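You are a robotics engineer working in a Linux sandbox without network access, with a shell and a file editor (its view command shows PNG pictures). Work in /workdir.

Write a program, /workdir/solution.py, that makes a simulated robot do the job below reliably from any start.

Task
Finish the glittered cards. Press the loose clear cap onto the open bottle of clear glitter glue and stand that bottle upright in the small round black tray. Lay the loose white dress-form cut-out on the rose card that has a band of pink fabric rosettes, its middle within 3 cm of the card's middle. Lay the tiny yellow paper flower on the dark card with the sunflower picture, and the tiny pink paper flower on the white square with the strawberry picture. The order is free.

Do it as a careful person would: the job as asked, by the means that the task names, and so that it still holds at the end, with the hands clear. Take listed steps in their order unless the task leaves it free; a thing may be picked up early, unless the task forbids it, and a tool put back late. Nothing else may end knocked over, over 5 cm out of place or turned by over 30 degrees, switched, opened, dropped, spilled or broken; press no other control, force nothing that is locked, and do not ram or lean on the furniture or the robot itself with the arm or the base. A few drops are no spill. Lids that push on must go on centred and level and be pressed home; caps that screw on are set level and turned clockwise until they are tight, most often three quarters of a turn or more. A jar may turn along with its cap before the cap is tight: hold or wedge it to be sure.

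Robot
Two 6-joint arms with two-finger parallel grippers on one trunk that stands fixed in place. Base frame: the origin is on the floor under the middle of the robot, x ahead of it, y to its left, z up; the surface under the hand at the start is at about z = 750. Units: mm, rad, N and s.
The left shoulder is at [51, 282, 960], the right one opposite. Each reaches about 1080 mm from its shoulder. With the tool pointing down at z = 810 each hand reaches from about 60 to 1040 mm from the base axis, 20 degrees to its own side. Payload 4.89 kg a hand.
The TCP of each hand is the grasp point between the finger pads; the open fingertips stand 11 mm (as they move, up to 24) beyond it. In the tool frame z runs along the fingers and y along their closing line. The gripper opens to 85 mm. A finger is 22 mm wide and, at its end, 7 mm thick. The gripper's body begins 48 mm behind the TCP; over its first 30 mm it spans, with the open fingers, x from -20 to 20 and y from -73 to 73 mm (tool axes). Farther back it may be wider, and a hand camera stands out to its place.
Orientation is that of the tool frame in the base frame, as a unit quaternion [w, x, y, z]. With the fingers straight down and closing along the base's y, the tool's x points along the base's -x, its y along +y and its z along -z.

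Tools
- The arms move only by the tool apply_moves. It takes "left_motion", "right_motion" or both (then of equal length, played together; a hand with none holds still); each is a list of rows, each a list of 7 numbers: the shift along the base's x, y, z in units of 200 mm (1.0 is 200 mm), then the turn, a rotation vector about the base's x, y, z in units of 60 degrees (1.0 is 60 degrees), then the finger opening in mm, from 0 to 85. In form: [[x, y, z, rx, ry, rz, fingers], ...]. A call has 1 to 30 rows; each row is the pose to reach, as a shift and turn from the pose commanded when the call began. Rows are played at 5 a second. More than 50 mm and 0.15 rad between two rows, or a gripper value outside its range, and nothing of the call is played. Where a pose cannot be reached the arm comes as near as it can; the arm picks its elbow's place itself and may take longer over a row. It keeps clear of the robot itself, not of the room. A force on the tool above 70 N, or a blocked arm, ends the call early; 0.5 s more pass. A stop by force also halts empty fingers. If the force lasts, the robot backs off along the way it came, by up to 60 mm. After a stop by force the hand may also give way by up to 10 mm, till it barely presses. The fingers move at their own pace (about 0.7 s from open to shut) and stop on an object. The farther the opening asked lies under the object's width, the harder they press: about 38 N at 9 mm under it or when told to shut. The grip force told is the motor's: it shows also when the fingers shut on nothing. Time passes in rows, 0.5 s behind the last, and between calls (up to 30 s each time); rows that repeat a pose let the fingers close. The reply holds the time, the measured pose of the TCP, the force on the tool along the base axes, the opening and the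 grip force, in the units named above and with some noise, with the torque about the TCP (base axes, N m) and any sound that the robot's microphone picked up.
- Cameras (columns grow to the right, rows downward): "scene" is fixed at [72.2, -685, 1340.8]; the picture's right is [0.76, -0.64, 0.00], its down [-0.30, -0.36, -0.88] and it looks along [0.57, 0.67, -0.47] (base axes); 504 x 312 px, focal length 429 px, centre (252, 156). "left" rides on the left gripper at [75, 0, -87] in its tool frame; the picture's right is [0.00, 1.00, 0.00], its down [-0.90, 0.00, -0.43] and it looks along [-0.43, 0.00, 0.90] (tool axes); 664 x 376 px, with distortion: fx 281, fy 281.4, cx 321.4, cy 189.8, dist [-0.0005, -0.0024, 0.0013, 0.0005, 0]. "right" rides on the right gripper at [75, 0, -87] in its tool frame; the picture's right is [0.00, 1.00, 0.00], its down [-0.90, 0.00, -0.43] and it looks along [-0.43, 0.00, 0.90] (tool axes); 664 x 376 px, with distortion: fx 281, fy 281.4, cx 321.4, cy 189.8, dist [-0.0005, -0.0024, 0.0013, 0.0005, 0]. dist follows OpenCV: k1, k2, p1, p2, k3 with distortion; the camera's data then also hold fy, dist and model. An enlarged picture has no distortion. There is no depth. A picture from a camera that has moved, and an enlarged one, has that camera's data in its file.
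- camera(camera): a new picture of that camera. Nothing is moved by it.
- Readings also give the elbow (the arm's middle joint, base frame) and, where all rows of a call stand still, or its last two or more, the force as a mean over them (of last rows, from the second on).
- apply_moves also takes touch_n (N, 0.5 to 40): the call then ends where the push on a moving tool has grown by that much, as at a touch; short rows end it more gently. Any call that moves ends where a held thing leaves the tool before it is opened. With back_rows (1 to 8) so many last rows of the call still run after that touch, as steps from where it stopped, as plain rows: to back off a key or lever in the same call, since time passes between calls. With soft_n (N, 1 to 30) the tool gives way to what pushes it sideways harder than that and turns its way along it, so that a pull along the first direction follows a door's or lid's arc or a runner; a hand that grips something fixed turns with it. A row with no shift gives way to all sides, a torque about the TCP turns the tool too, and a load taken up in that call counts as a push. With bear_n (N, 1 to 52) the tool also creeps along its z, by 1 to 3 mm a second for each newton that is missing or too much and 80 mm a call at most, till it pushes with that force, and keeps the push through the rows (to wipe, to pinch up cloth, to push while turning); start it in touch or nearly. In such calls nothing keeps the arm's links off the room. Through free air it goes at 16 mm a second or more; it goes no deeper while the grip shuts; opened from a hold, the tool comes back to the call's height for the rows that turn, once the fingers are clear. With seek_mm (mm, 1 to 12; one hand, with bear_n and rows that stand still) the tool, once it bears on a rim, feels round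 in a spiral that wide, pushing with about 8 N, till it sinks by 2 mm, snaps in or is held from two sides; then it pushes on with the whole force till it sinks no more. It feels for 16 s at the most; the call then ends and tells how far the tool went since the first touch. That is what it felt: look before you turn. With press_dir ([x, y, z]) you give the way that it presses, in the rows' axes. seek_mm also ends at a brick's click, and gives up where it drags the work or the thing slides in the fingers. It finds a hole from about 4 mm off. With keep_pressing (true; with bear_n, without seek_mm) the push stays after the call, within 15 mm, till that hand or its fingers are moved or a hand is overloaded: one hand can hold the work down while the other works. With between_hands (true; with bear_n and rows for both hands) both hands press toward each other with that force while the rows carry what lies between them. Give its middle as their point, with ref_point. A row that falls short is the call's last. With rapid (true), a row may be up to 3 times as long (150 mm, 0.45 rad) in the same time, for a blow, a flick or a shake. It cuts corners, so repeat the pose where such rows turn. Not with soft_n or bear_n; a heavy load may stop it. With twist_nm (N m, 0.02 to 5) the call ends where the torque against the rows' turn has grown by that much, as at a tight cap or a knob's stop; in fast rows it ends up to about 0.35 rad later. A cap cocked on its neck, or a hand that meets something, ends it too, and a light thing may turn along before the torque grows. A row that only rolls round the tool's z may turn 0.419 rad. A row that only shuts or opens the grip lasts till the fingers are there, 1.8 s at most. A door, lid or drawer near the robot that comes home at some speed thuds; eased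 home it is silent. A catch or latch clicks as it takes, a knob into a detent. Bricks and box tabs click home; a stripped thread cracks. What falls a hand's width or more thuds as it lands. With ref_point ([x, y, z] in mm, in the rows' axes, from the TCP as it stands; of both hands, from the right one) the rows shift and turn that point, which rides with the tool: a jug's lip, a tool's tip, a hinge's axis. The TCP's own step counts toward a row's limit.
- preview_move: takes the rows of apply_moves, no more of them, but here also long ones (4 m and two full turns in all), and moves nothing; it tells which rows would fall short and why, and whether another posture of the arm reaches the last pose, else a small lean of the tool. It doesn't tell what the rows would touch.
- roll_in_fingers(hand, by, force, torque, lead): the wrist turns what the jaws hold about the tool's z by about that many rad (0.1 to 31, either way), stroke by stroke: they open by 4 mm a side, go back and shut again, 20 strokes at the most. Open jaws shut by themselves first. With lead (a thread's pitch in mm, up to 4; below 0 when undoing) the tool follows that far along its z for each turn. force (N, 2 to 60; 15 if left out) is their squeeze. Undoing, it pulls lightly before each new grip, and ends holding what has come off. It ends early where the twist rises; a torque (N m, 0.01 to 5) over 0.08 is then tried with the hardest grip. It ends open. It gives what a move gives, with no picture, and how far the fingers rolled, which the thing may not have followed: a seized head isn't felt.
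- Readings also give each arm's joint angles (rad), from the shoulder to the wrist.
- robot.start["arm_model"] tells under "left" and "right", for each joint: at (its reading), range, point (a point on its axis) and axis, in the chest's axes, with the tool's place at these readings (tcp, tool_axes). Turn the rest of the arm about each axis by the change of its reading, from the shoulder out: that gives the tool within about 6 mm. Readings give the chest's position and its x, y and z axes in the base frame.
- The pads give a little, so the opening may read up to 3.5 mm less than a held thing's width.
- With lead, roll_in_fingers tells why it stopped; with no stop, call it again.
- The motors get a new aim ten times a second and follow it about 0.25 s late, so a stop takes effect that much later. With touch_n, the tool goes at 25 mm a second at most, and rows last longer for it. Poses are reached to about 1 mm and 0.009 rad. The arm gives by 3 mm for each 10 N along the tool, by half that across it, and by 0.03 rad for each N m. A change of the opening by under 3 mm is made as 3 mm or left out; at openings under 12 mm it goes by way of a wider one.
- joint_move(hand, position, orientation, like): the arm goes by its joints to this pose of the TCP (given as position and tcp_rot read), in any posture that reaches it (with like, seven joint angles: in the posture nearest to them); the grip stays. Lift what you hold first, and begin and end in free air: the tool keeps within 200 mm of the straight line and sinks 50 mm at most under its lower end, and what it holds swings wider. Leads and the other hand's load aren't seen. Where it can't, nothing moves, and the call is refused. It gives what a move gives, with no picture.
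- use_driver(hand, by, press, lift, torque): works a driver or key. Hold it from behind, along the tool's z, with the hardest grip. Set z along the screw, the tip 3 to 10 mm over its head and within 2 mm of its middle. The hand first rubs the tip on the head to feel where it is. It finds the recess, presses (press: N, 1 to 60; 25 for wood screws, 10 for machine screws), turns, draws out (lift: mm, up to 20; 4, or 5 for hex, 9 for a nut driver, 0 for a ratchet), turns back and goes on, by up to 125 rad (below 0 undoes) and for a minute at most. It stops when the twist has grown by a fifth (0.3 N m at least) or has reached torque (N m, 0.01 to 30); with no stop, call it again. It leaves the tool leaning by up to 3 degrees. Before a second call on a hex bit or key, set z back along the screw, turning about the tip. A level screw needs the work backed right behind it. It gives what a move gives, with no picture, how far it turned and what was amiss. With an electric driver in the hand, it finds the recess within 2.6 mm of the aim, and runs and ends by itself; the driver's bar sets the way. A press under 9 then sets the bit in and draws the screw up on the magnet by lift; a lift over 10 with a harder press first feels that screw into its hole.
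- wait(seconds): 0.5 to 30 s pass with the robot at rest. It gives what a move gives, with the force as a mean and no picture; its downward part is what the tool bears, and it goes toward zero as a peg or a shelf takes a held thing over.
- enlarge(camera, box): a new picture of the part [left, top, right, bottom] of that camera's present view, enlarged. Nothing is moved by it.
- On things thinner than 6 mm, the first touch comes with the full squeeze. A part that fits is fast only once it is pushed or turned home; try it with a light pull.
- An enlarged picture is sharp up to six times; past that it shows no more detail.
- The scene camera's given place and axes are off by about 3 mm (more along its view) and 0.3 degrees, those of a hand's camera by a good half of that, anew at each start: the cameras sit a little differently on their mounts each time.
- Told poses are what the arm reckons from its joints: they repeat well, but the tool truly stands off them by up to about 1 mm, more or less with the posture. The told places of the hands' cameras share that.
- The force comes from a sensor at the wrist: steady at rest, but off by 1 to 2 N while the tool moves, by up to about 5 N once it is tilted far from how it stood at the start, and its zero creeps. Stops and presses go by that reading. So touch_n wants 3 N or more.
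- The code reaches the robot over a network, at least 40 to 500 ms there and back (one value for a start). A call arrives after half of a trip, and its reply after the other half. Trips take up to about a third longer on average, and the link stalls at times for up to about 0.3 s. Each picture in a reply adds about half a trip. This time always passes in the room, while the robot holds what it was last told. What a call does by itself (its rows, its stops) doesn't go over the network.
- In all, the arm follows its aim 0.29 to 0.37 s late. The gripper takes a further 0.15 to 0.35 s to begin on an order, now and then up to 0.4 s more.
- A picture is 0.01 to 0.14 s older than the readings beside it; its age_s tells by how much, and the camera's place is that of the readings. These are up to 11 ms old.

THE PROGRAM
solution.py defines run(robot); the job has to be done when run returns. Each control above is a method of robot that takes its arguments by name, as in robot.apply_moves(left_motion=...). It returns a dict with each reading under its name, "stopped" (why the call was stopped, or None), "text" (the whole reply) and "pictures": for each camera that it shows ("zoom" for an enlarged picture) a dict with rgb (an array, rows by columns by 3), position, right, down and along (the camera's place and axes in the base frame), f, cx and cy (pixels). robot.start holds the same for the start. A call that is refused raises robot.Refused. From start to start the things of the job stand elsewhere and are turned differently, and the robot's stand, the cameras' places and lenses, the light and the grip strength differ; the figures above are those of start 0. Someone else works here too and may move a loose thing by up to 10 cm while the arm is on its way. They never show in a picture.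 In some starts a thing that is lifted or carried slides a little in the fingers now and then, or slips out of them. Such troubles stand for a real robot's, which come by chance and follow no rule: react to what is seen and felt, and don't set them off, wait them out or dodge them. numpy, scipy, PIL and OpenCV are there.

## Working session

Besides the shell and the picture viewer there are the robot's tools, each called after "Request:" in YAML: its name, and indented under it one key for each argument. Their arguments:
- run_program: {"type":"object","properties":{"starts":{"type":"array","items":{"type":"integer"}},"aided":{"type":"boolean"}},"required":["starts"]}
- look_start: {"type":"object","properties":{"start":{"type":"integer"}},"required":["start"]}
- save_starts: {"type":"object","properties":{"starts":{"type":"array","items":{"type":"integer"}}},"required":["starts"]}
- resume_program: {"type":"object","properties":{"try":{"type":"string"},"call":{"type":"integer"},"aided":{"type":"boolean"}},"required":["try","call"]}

Start 0 reads:
clock: 0.0
left_position: [645.9, 248.9, 1034.6]
left_tcp_rot: [0.0, 0.001, 1.0, 0.0]
left_contact_force: [0.0, 0.0, 0.0]
left_torque: [0.0, 0.0, 0.0]
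left_finger_gap: 85.1
left_grasp_force: 0.1
left_joint angles: [0.063, 0.272, 0.0, 1.538, 1.812, 1.571, 0.061]
left_elbow: [173.9, 406.0, 1368.9]
right_position: [648.4, -409.9, 1049.5]
right_tcp_rot: [0.001, 0.001, 1.0, 0.0]
right_contact_force: [0.0, 0.0, 0.0]
right_torque: [0.0, 0.0, 0.0]
right_finger_gap: 85.1
right_grasp_force: 0.0
right_joint angles: [-0.213, 0.213, 0.0, 1.574, 1.787, 1.571, -0.211]
right_elbow: [149.0, -432.1, 1375.1]
chest position: [0.0, 0.1, 960.1]
chest axes: [[1.0, -0.0002, 0.0], [0.0002, 1.0, 0.0], [0.0, 0.0, 1.0]]
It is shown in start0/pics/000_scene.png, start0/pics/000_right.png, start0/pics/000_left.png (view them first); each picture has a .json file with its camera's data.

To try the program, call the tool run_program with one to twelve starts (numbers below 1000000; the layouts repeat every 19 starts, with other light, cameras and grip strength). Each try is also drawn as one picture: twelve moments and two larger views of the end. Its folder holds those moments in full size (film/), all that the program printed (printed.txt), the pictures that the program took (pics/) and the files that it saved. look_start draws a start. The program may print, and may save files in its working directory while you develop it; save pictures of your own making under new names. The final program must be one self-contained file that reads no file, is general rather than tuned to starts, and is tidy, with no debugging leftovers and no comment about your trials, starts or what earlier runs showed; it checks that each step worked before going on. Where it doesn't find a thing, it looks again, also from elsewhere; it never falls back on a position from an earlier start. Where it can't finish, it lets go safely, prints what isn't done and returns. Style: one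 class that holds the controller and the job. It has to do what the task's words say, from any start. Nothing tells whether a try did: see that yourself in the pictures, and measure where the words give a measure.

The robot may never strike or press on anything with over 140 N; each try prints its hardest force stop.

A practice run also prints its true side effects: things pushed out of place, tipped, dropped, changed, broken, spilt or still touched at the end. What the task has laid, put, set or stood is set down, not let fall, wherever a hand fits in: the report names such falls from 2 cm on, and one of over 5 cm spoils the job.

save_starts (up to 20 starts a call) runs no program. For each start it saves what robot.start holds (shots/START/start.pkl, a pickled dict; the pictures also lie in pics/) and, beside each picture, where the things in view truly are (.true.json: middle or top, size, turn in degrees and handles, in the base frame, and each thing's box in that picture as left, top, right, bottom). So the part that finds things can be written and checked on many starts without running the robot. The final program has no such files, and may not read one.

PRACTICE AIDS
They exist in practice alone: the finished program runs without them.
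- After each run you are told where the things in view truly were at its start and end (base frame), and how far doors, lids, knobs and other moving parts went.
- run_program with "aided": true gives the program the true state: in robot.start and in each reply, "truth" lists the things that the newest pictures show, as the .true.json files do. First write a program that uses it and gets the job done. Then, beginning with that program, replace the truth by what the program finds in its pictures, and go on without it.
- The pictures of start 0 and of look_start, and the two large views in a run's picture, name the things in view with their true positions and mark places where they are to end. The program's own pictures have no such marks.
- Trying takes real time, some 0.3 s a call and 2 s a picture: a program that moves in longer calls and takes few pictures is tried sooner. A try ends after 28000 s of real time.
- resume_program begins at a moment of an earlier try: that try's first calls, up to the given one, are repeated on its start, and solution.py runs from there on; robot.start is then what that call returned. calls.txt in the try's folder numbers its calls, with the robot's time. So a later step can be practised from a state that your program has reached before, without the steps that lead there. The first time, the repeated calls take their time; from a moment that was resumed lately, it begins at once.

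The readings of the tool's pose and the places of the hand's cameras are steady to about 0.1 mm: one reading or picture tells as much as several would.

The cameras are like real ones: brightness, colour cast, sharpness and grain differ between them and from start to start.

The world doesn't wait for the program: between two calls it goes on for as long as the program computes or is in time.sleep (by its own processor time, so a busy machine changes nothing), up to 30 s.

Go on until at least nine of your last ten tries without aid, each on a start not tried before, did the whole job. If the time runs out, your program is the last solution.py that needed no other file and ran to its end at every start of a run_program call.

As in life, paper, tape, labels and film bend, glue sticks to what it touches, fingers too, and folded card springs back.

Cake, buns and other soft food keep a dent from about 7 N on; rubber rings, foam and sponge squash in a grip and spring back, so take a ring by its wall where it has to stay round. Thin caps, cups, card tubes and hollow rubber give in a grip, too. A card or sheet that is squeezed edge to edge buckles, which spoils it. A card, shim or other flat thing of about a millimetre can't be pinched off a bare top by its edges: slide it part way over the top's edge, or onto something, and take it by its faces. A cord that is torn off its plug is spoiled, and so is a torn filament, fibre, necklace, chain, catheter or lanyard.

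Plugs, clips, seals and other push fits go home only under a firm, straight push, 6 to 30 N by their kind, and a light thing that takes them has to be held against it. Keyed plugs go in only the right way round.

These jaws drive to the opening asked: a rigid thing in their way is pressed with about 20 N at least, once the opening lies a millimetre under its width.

```bash
cd /workdir && ls -laR . | head -50 && cat start0/pics/*.json && nproc && free -g && python3 -V && pip list 2>/dev/null | head -50
```

```text
.:
total 16
drwxr-xr-x  4 agent agent 4096 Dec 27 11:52 .
drwxr-xr-x 22 root  root  4096 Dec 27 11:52 ..
drwxr-xr-x  2 agent agent 4096 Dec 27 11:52 pics
drwxr-xr-x  3 agent agent 4096 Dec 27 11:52 start0

./pics:
total 8
drwxr-xr-x 2 agent agent 4096 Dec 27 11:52 .
drwxr-xr-x 4 agent agent 4096 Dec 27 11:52 ..

./start0:
total 12
drwxr-xr-x 3 agent agent 4096 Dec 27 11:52 .
drwxr-xr-x 4 agent agent 4096 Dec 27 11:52 ..
drwxr-xr-x 2 agent agent 4096 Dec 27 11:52 pics

./start0/pics:
total 956
drwxr-xr-x 2 agent agent   4096 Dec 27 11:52 .
drwxr-xr-x 3 agent agent   4096 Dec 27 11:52 ..
-rw-r--r-- 1 agent agent    274 Jan  1  1970 000_left.json
-rw-r--r-- 1 agent agent 345219 Jan  1  1970 000_left.png
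-rw-r--r-- 1 agent agent    274 Jan  1  1970 000_right.json
-rw-r--r-- 1 agent agent 319252 Jan  1  1970 000_right.png
-rw-r--r-- 1 agent agent    194 Jan  1  1970 000_scene.json
-rw-r--r-- 1 agent agent 287623 Jan  1  1970 000_scene.png
{"position": [570.7, 249.5, 1122.4], "right": [0.0019, 1.0, -0.0003], "down": [0.9025, -0.0016, 0.4307], "along": [0.4307, -0.0011, -0.9025], "f": 281.0, "cx": 321.4, "cy": 189.8, "fy": 281.4, "dist": [-0.0005, -0.0024, 0.0013, 0.0005, 0], "model": "radial", "age_s": 0.123}{"position": [573.4, -410.1, 1137.1], "right": [0.0016, 1.0, 0.0001], "down": [0.9023, -0.0014, 0.4312], "along": [0.4312, -0.0006, -0.9023], "f": 281.0, "cx": 321.4, "cy": 189.8, "fy": 281.4, "dist": [-0.0005, -0.0024, 0.0013, 0.0005, 0], "model": "radial", "age_s": 0.137}{"position": [72.2, -685.0, 1340.8], "right": [0.7643, -0.6448, 0.0], "down": [-0.3034, -0.3597, -0.8824], "along": [0.569, 0.6744, -0.4706], "f": 428.6, "cx": 252.0, "cy": 156.0, "age_s": 0.13}2
               total        used        free      shared  buff/cache   available
Mem:               3           0           3           0           0           3
Swap:              0           0           0
Python 3.13.15
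```

View /workdir/start0/pics/000_scene.png

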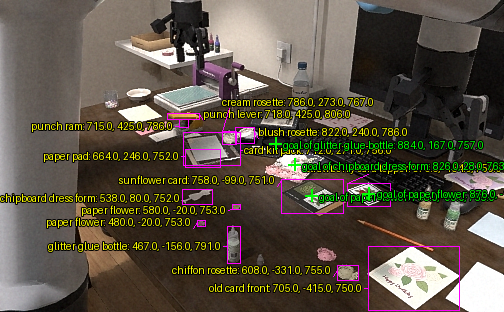

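View /workdir/start0/pics/000_left.png

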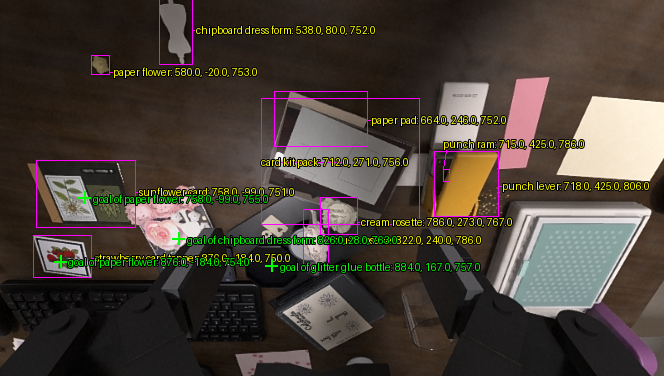

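View /workdir/start0/pics/000_right.png

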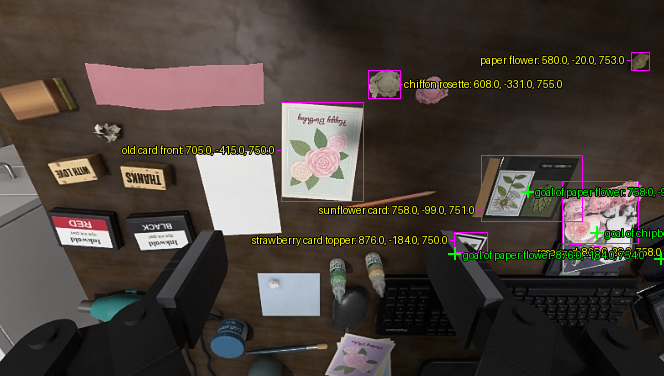

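Request:
save_starts:
  starts: [0,1,2,3,4,5,6,7,8,9,10,11,12,13,14,15,16,17,18]

```text
shots/0: start.pkl, pics/000_scene.true.json, pics/000_right.true.json, pics/000_left.true.json
shots/1: start.pkl, pics/000_scene.true.json, pics/000_right.true.json, pics/000_left.true.json
shots/2: start.pkl, pics/000_scene.true.json, pics/000_right.true.json, pics/000_left.true.json
shots/3: start.pkl, pics/000_scene.true.json, pics/000_right.true.json, pics/000_left.true.json
shots/4: start.pkl, pics/000_scene.true.json, pics/000_right.true.json, pics/000_left.true.json
shots/5: start.pkl, pics/000_scene.true.json, pics/000_right.true.json, pics/000_left.true.json
shots/6: start.pkl, pics/000_scene.true.json, pics/000_right.true.json, pics/000_left.true.json
shots/7: start.pkl, pics/000_scene.true.json, pics/000_right.true.json, pics/000_left.true.json
shots/8: start.pkl, pics/000_scene.true.json, pics/000_right.true.json, pics/000_left.true.json
shots/9: start.pkl, pics/000_scene.true.json, pics/000_right.true.json, pics/000_left.true.json
shots/10: start.pkl, pics/000_scene.true.json, pics/000_right.true.json, pics/000_left.true.json
shots/11: start.pkl, pics/000_scene.true.json, pics/000_right.true.json, pics/000_left.true.json
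shots/12: start.pkl, pics/000_scene.true.json, pics/000_right.true.json, pics/000_left.true.json
shots/13: start.pkl, pics/000_scene.true.json, pics/000_right.true.json, pics/000_left.true.json
shots/14: start.pkl, pics/000_scene.true.json, pics/000_right.true.json, pics/000_left.true.json
shots/15: start.pkl, pics/000_scene.true.json, pics/000_right.true.json, pics/000_left.true.json
shots/16: start.pkl, pics/000_scene.true.json, pics/000_right.true.json, pics/000_left.true.json
shots/17: start.pkl, pics/000_scene.true.json, pics/000_right.true.json, pics/000_left.true.json
shots/18: start.pkl, pics/000_scene.true.json, pics/000_right.true.json, pics/000_left.true.json
```

```bash
cd /workdir && ls -la shots/0 shots/0/pics && cat shots/0/pics/*.true.json && python3 -c "
import pickle
d=pickle.load(open('shots/0/start.pkl','rb'))
for k,v in d.items():
    if k=='pictures':
        for c,p in v.items(): print(c,{a:(b if a!='rgb' else b.shape) for a,b in p.items()})
    else: print(k,':',v)
"; python3 -c "import cv2,scipy,numpy,PIL;print(cv2.__version__,scipy.__version__,numpy.__version__,PIL.__version__)"; python3 -c "import matplotlib"; python3 -c "import sklearn"; python3 -c "import torch"; which gcc g++ cc
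```

```text
shots/0:
total 1944
drwxr-xr-x  3 agent agent    4096 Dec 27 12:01 .
drwxr-xr-x 21 agent agent    4096 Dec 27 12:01 ..
drwxr-xr-x  2 agent agent    4096 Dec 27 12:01 pics
-rw-r--r--  1 agent agent 1974613 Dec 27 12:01 start.pkl

shots/0/pics:
total 960
drwxr-xr-x 2 agent agent   4096 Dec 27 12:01 .
drwxr-xr-x 3 agent agent   4096 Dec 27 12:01 ..
-rw-r--r-- 1 agent agent    274 Jan  1  1970 000_left.json
-rw-r--r-- 1 agent agent 336127 Jan  1  1970 000_left.png
-rw-r--r-- 1 agent agent   2745 Jan  1  1970 000_left.true.json
-rw-r--r-- 1 agent agent    274 Jan  1  1970 000_right.json
-rw-r--r-- 1 agent agent 322569 Jan  1  1970 000_right.png
-rw-r--r-- 1 agent agent   2635 Jan  1  1970 000_right.true.json
-rw-r--r-- 1 agent agent    194 Jan  1  1970 000_scene.json
-rw-r--r-- 1 agent agent 284353 Jan  1  1970 000_scene.png
-rw-r--r-- 1 agent agent   2871 Jan  1  1970 000_scene.true.json
{"time_s": 0.0, "things": [{"name": "glitter glue bottle", "centre": [467.0, -156.0, 791.0], "size": [25.0, 25.0, 82.0], "yaw": -171.0, "tilt": 0, "foot_top_z": [750.0, 832.0]}, {"name": "paint tray", "top": [884.0, 167.0, 757.0], "size": [68.0, 68.0], "yaw": -90.0}, {"name": "chipboard dress form", "centre": [538.0, 80.0, 752.0], "size": [29.0, 84.0, 3.0], "yaw": -90.0, "tilt": 0, "foot_top_z": [750.0, 753.0], "box": [159, -8, 192, 64]}, {"name": "rose card", "centre": [825.0, 28.0, 758.0], "size": [108.0, 140.0, 1.0], "yaw": -74.0, "tilt": 5, "foot_top_z": [750.0, 766.0]}, {"name": "paper flower", "centre": [580.0, -20.0, 753.0], "size": [20.0, 19.0, 5.0], "yaw": -90.0, "tilt": 0, "foot_top_z": [750.0, 755.0], "box": [91, 55, 109, 74]}, {"name": "sunflower card", "centre": [758.0, -99.0, 751.0], "size": [116.0, 108.0, 2.0], "yaw": -92.0, "tilt": 0, "foot_top_z": [751.0, 752.0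], "box": [36, 160, 135, 227]}, {"name": "paper flower", "centre": [480.0, -20.0, 753.0], "size": [20.0, 19.0, 5.0], "yaw": -90.0, "tilt": 0, "foot_top_z": [750.0, 755.0]}, {"name": "strawberry card topper", "centre": [876.0, -184.0, 750.0], "size": [78.0, 75.0, 1.0], "yaw": -100.0, "tilt": 0, "foot_top_z": [750.0, 751.0], "box": [33, 235, 91, 277]}, {"name": "paper pad", "centre": [664.0, 246.0, 752.0], "size": [105.0, 75.0, 5.0], "yaw": -110.0, "tilt": 0, "foot_top_z": [750.0, 755.0], "box": [274, 91, 367, 146]}, {"name": "card kit pack", "centre": [712.0, 271.0, 756.0], "size": [185.0, 130.0, 3.0], "yaw": -110.0, "tilt": 0, "foot_top_z": [755.0, 758.0], "box": [261, 98, 419, 224]}, {"name": "punch lever", "centre": [718.0, 425.0, 806.0], "handles": [[685.0, 425.0, 819.0]], "moves": "turns", "axis": [0.0, -1.0, 0.0], "pivot": [760.0, 425.0, 790.0], "now": -0.0, "shut_open": [0.0, 20.0], "box": [434, 151, 498, 216]}, {"name": "cream rosette", "centre": [786.0, 273.0, 767.0], "corners": [[810.0, 287.0, 764.0], [779.0, 298.0, 764.0], [761.0, 256.0, 764.0], [798.0, 252.0, 768.0]], "top_z": 779.0, "box": [320, 197, 357, 234]}, {"name": "blush rosette", "centre": [822.0, 240.0, 786.0], "corners": [[855.0, 241.0, 785.0], [856.0, 252.0, 782.0], [783.0, 236.0, 775.0], [784.0, 232.0, 775.0]], "top_z": 796.0, "box": [303, 209, 328, 265]}, {"name": "old card front", "centre": [705.0, -415.0, 750.0], "size": [108.0, 140.0, 0.0], "yaw": -94.0, "tilt": 0, "foot_top_z": [750.0, 750.0]}, {"name": "chiffon rosette", "centre": [608.0, -331.0, 755.0], "corners": [[622.0, -343.0, 756.0], [618.0, -317.0, 753.0], [596.0, -318.0, 753.0], [601.0, -348.0, 756.0]], "top_z": 764.0}, {"name": "punch ram", "centre": [715.0, 425.0, 786.0], "moves": "slides", "axis": [0.0, 0.0, -1.0], "now": -0.0, "shut_open":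 [0.0, 16.0], "box": [443, 169, 449, 181]}]}{"time_s": 0.0, "things": [{"name": "glitter glue bottle", "centre": [467.0, -156.0, 791.0], "size": [25.0, 25.0, 82.0], "yaw": -171.0, "tilt": 0, "foot_top_z": [750.0, 832.0]}, {"name": "paint tray", "top": [884.0, 167.0, 757.0], "size": [68.0, 68.0], "yaw": -90.0}, {"name": "chipboard dress form", "centre": [538.0, 80.0, 752.0], "size": [29.0, 84.0, 3.0], "yaw": -90.0, "tilt": 0, "foot_top_z": [750.0, 753.0]}, {"name": "rose card", "centre": [825.0, 28.0, 758.0], "size": [108.0, 140.0, 1.0], "yaw": -74.0, "tilt": 5, "foot_top_z": [750.0, 766.0], "box": [562, 181, 638, 243]}, {"name": "paper flower", "centre": [580.0, -20.0, 753.0], "size": [20.0, 19.0, 5.0], "yaw": -90.0, "tilt": 0, "foot_top_z": [750.0, 755.0], "box": [631, 52, 649, 70]}, {"name": "sunflower card", "centre": [758.0, -99.0, 751.0], "size": [116.0, 108.0, 2.0], "yaw": -92.0, "tilt": 0, "foot_top_z": [751.0, 752.0], "box": [481, 155, 582, 221]}, {"name": "paper flower", "centre": [480.0, -20.0, 753.0], "size": [20.0, 19.0, 5.0], "yaw": -90.0, "tilt": 0, "foot_top_z": [750.0, 755.0]}, {"name": "strawberry card topper", "centre": [876.0, -184.0, 750.0], "size": [78.0, 75.0, 1.0], "yaw": -100.0, "tilt": 0, "foot_top_z": [750.0, 751.0], "box": [454, 232, 487, 252]}, {"name": "paper pad", "centre": [664.0, 246.0, 752.0], "size": [105.0, 75.0, 5.0], "yaw": -110.0, "tilt": 0, "foot_top_z": [750.0, 755.0]}, {"name": "card kit pack", "centre": [712.0, 271.0, 756.0], "size": [185.0, 130.0, 3.0], "yaw": -110.0, "tilt": 0, "foot_top_z": [755.0, 758.0]}, {"name": "punch lever", "centre": [718.0, 425.0, 806.0], "handles": [[685.0, 425.0, 819.0]], "moves": "turns", "axis": [0.0, -1.0, 0.0], "pivot": [760.0, 425.0, 790.0], "now": -0.0, "shut_open": [0.0, 20.0]}, {"name": "cream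 rosette", "centre": [786.0, 273.0, 767.0], "corners": [[810.0, 287.0, 764.0], [779.0, 298.0, 764.0], [761.0, 256.0, 764.0], [798.0, 252.0, 768.0]], "top_z": 779.0}, {"name": "blush rosette", "centre": [822.0, 240.0, 786.0], "corners": [[855.0, 241.0, 785.0], [856.0, 252.0, 782.0], [783.0, 236.0, 775.0], [784.0, 232.0, 775.0]], "top_z": 796.0}, {"name": "old card front", "centre": [705.0, -415.0, 750.0], "size": [108.0, 140.0, 0.0], "yaw": -94.0, "tilt": 0, "foot_top_z": [750.0, 750.0], "box": [281, 102, 363, 201]}, {"name": "chiffon rosette", "centre": [608.0, -331.0, 755.0], "corners": [[622.0, -343.0, 756.0], [618.0, -317.0, 753.0], [596.0, -318.0, 753.0], [601.0, -348.0, 756.0]], "top_z": 764.0, "box": [368, 70, 400, 98]}, {"name": "punch ram", "centre": [715.0, 425.0, 786.0], "moves": "slides", "axis": [0.0, 0.0, -1.0], "now": -0.0, "shut_open": [0.0, 16.0]}]}{"time_s": 0.0, "things": [{"name": "glitter glue bottle", "centre": [467.0, -156.0, 791.0], "size": [25.0, 25.0, 82.0], "yaw": -171.0, "tilt": 0, "foot_top_z": [750.0, 832.0], "box": [227, 226, 240, 263]}, {"name": "paint tray", "top": [884.0, 167.0, 757.0], "size": [68.0, 68.0], "yaw": -90.0}, {"name": "chipboard dress form", "centre": [538.0, 80.0, 752.0], "size": [29.0, 84.0, 3.0], "yaw": -90.0, "tilt": 0, "foot_top_z": [750.0, 753.0], "box": [182, 189, 212, 204]}, {"name": "rose card", "centre": [825.0, 28.0, 758.0], "size": [108.0, 140.0, 1.0], "yaw": -74.0, "tilt": 5, "foot_top_z": [750.0, 766.0]}, {"name": "paper flower", "centre": [580.0, -20.0, 753.0], "size": [20.0, 19.0, 5.0], "yaw": -90.0, "tilt": 0, "foot_top_z": [750.0, 755.0], "box": [232, 204, 240, 209]}, {"name": "sunflower card", "centre": [758.0, -99.0, 751.0], "size": [116.0, 108.0, 2.0], "yaw": -92.0, "tilt": 0, "foot_top_z": [751.0, 752.0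], "box": [281, 179, 343, 213]}, {"name": "paper flower", "centre": [480.0, -20.0, 753.0], "size": [20.0, 19.0, 5.0], "yaw": -90.0, "tilt": 0, "foot_top_z": [750.0, 755.0], "box": [197, 220, 205, 226]}, {"name": "strawberry card topper", "centre": [876.0, -184.0, 750.0], "size": [78.0, 75.0, 1.0], "yaw": -100.0, "tilt": 0, "foot_top_z": [750.0, 751.0], "box": [347, 183, 390, 206]}, {"name": "paper pad", "centre": [664.0, 246.0, 752.0], "size": [105.0, 75.0, 5.0], "yaw": -110.0, "tilt": 0, "foot_top_z": [750.0, 755.0], "box": [185, 149, 220, 167]}, {"name": "card kit pack", "centre": [712.0, 271.0, 756.0], "size": [185.0, 130.0, 3.0], "yaw": -110.0, "tilt": 0, "foot_top_z": [755.0, 758.0], "box": [183, 132, 240, 165]}, {"name": "punch lever", "centre": [718.0, 425.0, 806.0], "handles": [[685.0, 425.0, 819.0]], "moves": "turns", "axis": [0.0, -1.0, 0.0], "pivot": [760.0, 425.0, 790.0], "now": -0.0, "shut_open": [0.0, 20.0], "box": [167, 113, 199, 119]}, {"name": "cream rosette", "centre": [786.0, 273.0, 767.0], "corners": [[810.0, 287.0, 764.0], [779.0, 298.0, 764.0], [761.0, 256.0, 764.0], [798.0, 252.0, 768.0]], "top_z": 779.0, "box": [222, 131, 236, 144]}, {"name": "blush rosette", "centre": [822.0, 240.0, 786.0], "corners": [[855.0, 241.0, 785.0], [856.0, 252.0, 782.0], [783.0, 236.0, 775.0], [784.0, 232.0, 775.0]], "top_z": 796.0, "box": [235, 127, 254, 143]}, {"name": "old card front", "centre": [705.0, -415.0, 750.0], "size": [108.0, 140.0, 0.0], "yaw": -94.0, "tilt": 0, "foot_top_z": [750.0, 750.0], "box": [368, 246, 459, 310]}, {"name": "chiffon rosette", "centre": [608.0, -331.0, 755.0], "corners": [[622.0, -343.0, 756.0], [618.0, -317.0, 753.0], [596.0, -318.0, 753.0], [601.0, -348.0, 756.0]], "top_z": 764.0, "box": [337, 265, 358, 280]}, {"name": "punch ram", "centre":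 [715.0, 425.0, 786.0], "moves": "slides", "axis": [0.0, 0.0, -1.0], "now": -0.0, "shut_open": [0.0, 16.0], "box": [179, 119, 188, 127]}]}stopped : None
text : clock: 0.0
left_position: [645.9, 248.9, 1034.6]
left_tcp_rot: [0.0, 0.001, 1.0, 0.0]
left_contact_force: [0.0, 0.0, 0.0]
left_torque: [0.0, 0.0, 0.0]
left_finger_gap: 85.1
left_grasp_force: 0.1
left_joint angles: [0.063, 0.272, 0.0, 1.538, 1.812, 1.571, 0.061]
left_elbow: [173.9, 406.0, 1368.9]
right_position: [648.4, -409.9, 1049.5]
right_tcp_rot: [0.001, 0.001, 1.0, 0.0]
right_contact_force: [0.0, 0.0, 0.0]
right_torque: [0.0, 0.0, 0.0]
right_finger_gap: 85.1
right_grasp_force: 0.0
right_joint angles: [-0.213, 0.213, 0.0, 1.574, 1.787, 1.571, -0.211]
right_elbow: [149.0, -432.1, 1375.1]
chest position: [0.0, 0.1, 960.1]
chest axes: [[1.0, -0.0002, 0.0], [0.0002, 1.0, 0.0], [0.0, 0.0, 1.0]]
clock : 0.0
left_position : [645.9, 248.9, 1034.6]
left_tcp_rot : [0.0, 0.001, 1.0, 0.0]
left_contact_force : [0.0, 0.0, 0.0]
left_torque : [0.0, 0.0, 0.0]
left_finger_gap : 85.1
left_grasp_force : 0.1
left_joint angles : [0.063, 0.272, 0.0, 1.538, 1.812, 1.571, 0.061]
left_elbow : [173.9, 406.0, 1368.9]
right_position : [648.4, -409.9, 1049.5]
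right_tcp_rot : [0.001, 0.001, 1.0, 0.0]
right_contact_force : [0.0, 0.0, 0.0]
right_torque : [0.0, 0.0, 0.0]
right_finger_gap : 85.1
right_grasp_force : 0.0
right_joint angles : [-0.213, 0.213, 0.0, 1.574, 1.787, 1.571, -0.211]
right_elbow : [149.0, -432.1, 1375.1]
chest position : [0.0, 0.1, 960.1]
chest axes : [[1.0, -0.0002, 0.0], [0.0002, 1.0, 0.0], [0.0, 0.0, 1.0]]
scene {'position': array([  72.2, -685. , 1340.8]), 'right': array([ 0.7643, -0.6448,  0.    ]), 'down': array([-0.3034, -0.3597, -0.8824]), 'along': array([ 0.569 ,  0.6744, -0.4706]), 'f': 428.6, 'cx': 252.0, 'cy': 156.0, 'age_s': 0.13, 'rgb': (312, 504, 3)}
right {'position': array([ 573.4, -410.1, 1137.1]), 'right': array([1.6e-03, 1.0e+00, 1.0e-04]), 'down': array([ 0.9023, -0.0014,  0.4312]), 'along': array([ 4.312e-01, -6.000e-04, -9.023e-01]), 'f': 281.0, 'cx': 321.4, 'cy': 189.8, 'fy': 281.4, 'dist': array([-0.0005, -0.0024,  0.0013,  0.0005,  0.    ]), 'model': 'radial', 'age_s': 0.137, 'rgb': (376, 664, 3)}
left {'position': array([ 570.7,  249.5, 1122.4]), 'right': array([ 1.9e-03,  1.0e+00, -3.0e-04]), 'down': array([ 0.9025, -0.0016,  0.4307]), 'along': array([ 0.4307, -0.0011, -0.9025]), 'f': 281.0, 'cx': 321.4, 'cy': 189.8, 'fy': 281.4, 'dist': array([-0.0005, -0.0024,  0.0013,  0.0005,  0.    ]), 'model': 'radial', 'age_s': 0.123, 'rgb': (376, 664, 3)}
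arm_model : {'left': {'at': [0.06248, 0.27297, 0.0, 1.53694, 1.81095, 1.5708, 0.06144], 'range': [[-2.96706, 2.96706], [-1.65806, 1.95477], [0.0, 0.0], [0.03491, 2.86234], [-1.15192, 4.76475], [-2.96706, 2.96706], [-3.05433, 3.05433]], 'point': [[60.0, 420.0, 0.0], [51.4, 282.3, 0.0], [51.4, 282.3, 0.0], [173.9, 405.8, 409.3], [554.0, 382.0, 316.4], [546.1, 255.3, 316.4], [646.0, 249.0, 216.5]], 'axis': [[0.0, 0.0, -1.0], [0.0625, 0.998, 0.0], [0.0, 0.0, 0.0], [0.0625, 0.998, 0.0], [-0.0625, -0.998, 0.0], [0.998, -0.0625, 0.0009], [-0.0009, 0.0, 1.0]], 'slides': [False, False, False, False, False, False, False], 'tcp': [646.1, 249.0, 74.4], 'tool_axes': [[-1.0, 0.001, -0.0009], [0.001, 1.0, 0.0], [0.0009, 0.0, -1.0]]}, 'right': {'at': [-0.21276, 0.21276, 0.0, 1.57359, 1.78757, 1.57027, -0.21206], 'range': [[-2.96706, 2.96706], [-1.65806, 1.95477], [0.0, 0.0], [0.03491, 2.86234], [-1.15192, 4.76475], [-2.96706, 2.96706], [-3.05433, 3.05433]], 'point': [[60.0, -420.0, 0.0], [89.1, -285.1, 0.0], [89.1, -285.1, 0.0], [149.2, -432.1, 415.4], [523.5, -513.0, 331.5], [550.3, -388.8, 331.5], [648.2, -409.9, 231.6]], 'axis': [[0.0, 0.0, 1.0], [0.2111, 0.9775, 0.0], [0.0, 0.0, 0.0], [0.2111, 0.9775, 0.0], [-0.2111, -0.9775, 0.0], [-0.9775, 0.2111, -0.0011], [0.0012, 0.0003, -1.0]], 'slides': [False, False, False, False, False, False, False], 'tcp': [648.4, -409.9, 89.6], 'tool_axes': [[-1.0, 0.0007, -0.0012], [0.0007, 1.0, 0.0003], [0.0012, 0.0003, -1.0]]}}
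4.12.0 1.16.1 2.3.5 12.3.0Traceback (most recent call last):
  File "<string>", line 1, in <module>
    import matplotlib
ModuleNotFoundError: No module named 'matplotlib'
Traceback (most recent call last):
  File "<string>", line 1, in <module>
    import sklearn
ModuleNotFoundError: No module named 'sklearn'
Traceback (most recent call last):
  File "<string>", line 1, in <module>
    import torch
ModuleNotFoundError: No module named 'torch'
which: no gcc in (/usr/local/sbin:/usr/local/bin:/usr/sbin:/usr/bin:/sbin:/bin)
which: no g++ in (/usr/local/sbin:/usr/local/bin:/usr/sbin:/usr/bin:/sbin:/bin)
which: no cc in (/usr/local/sbin:/usr/local/bin:/usr/sbin:/usr/bin:/sbin:/bin)
```

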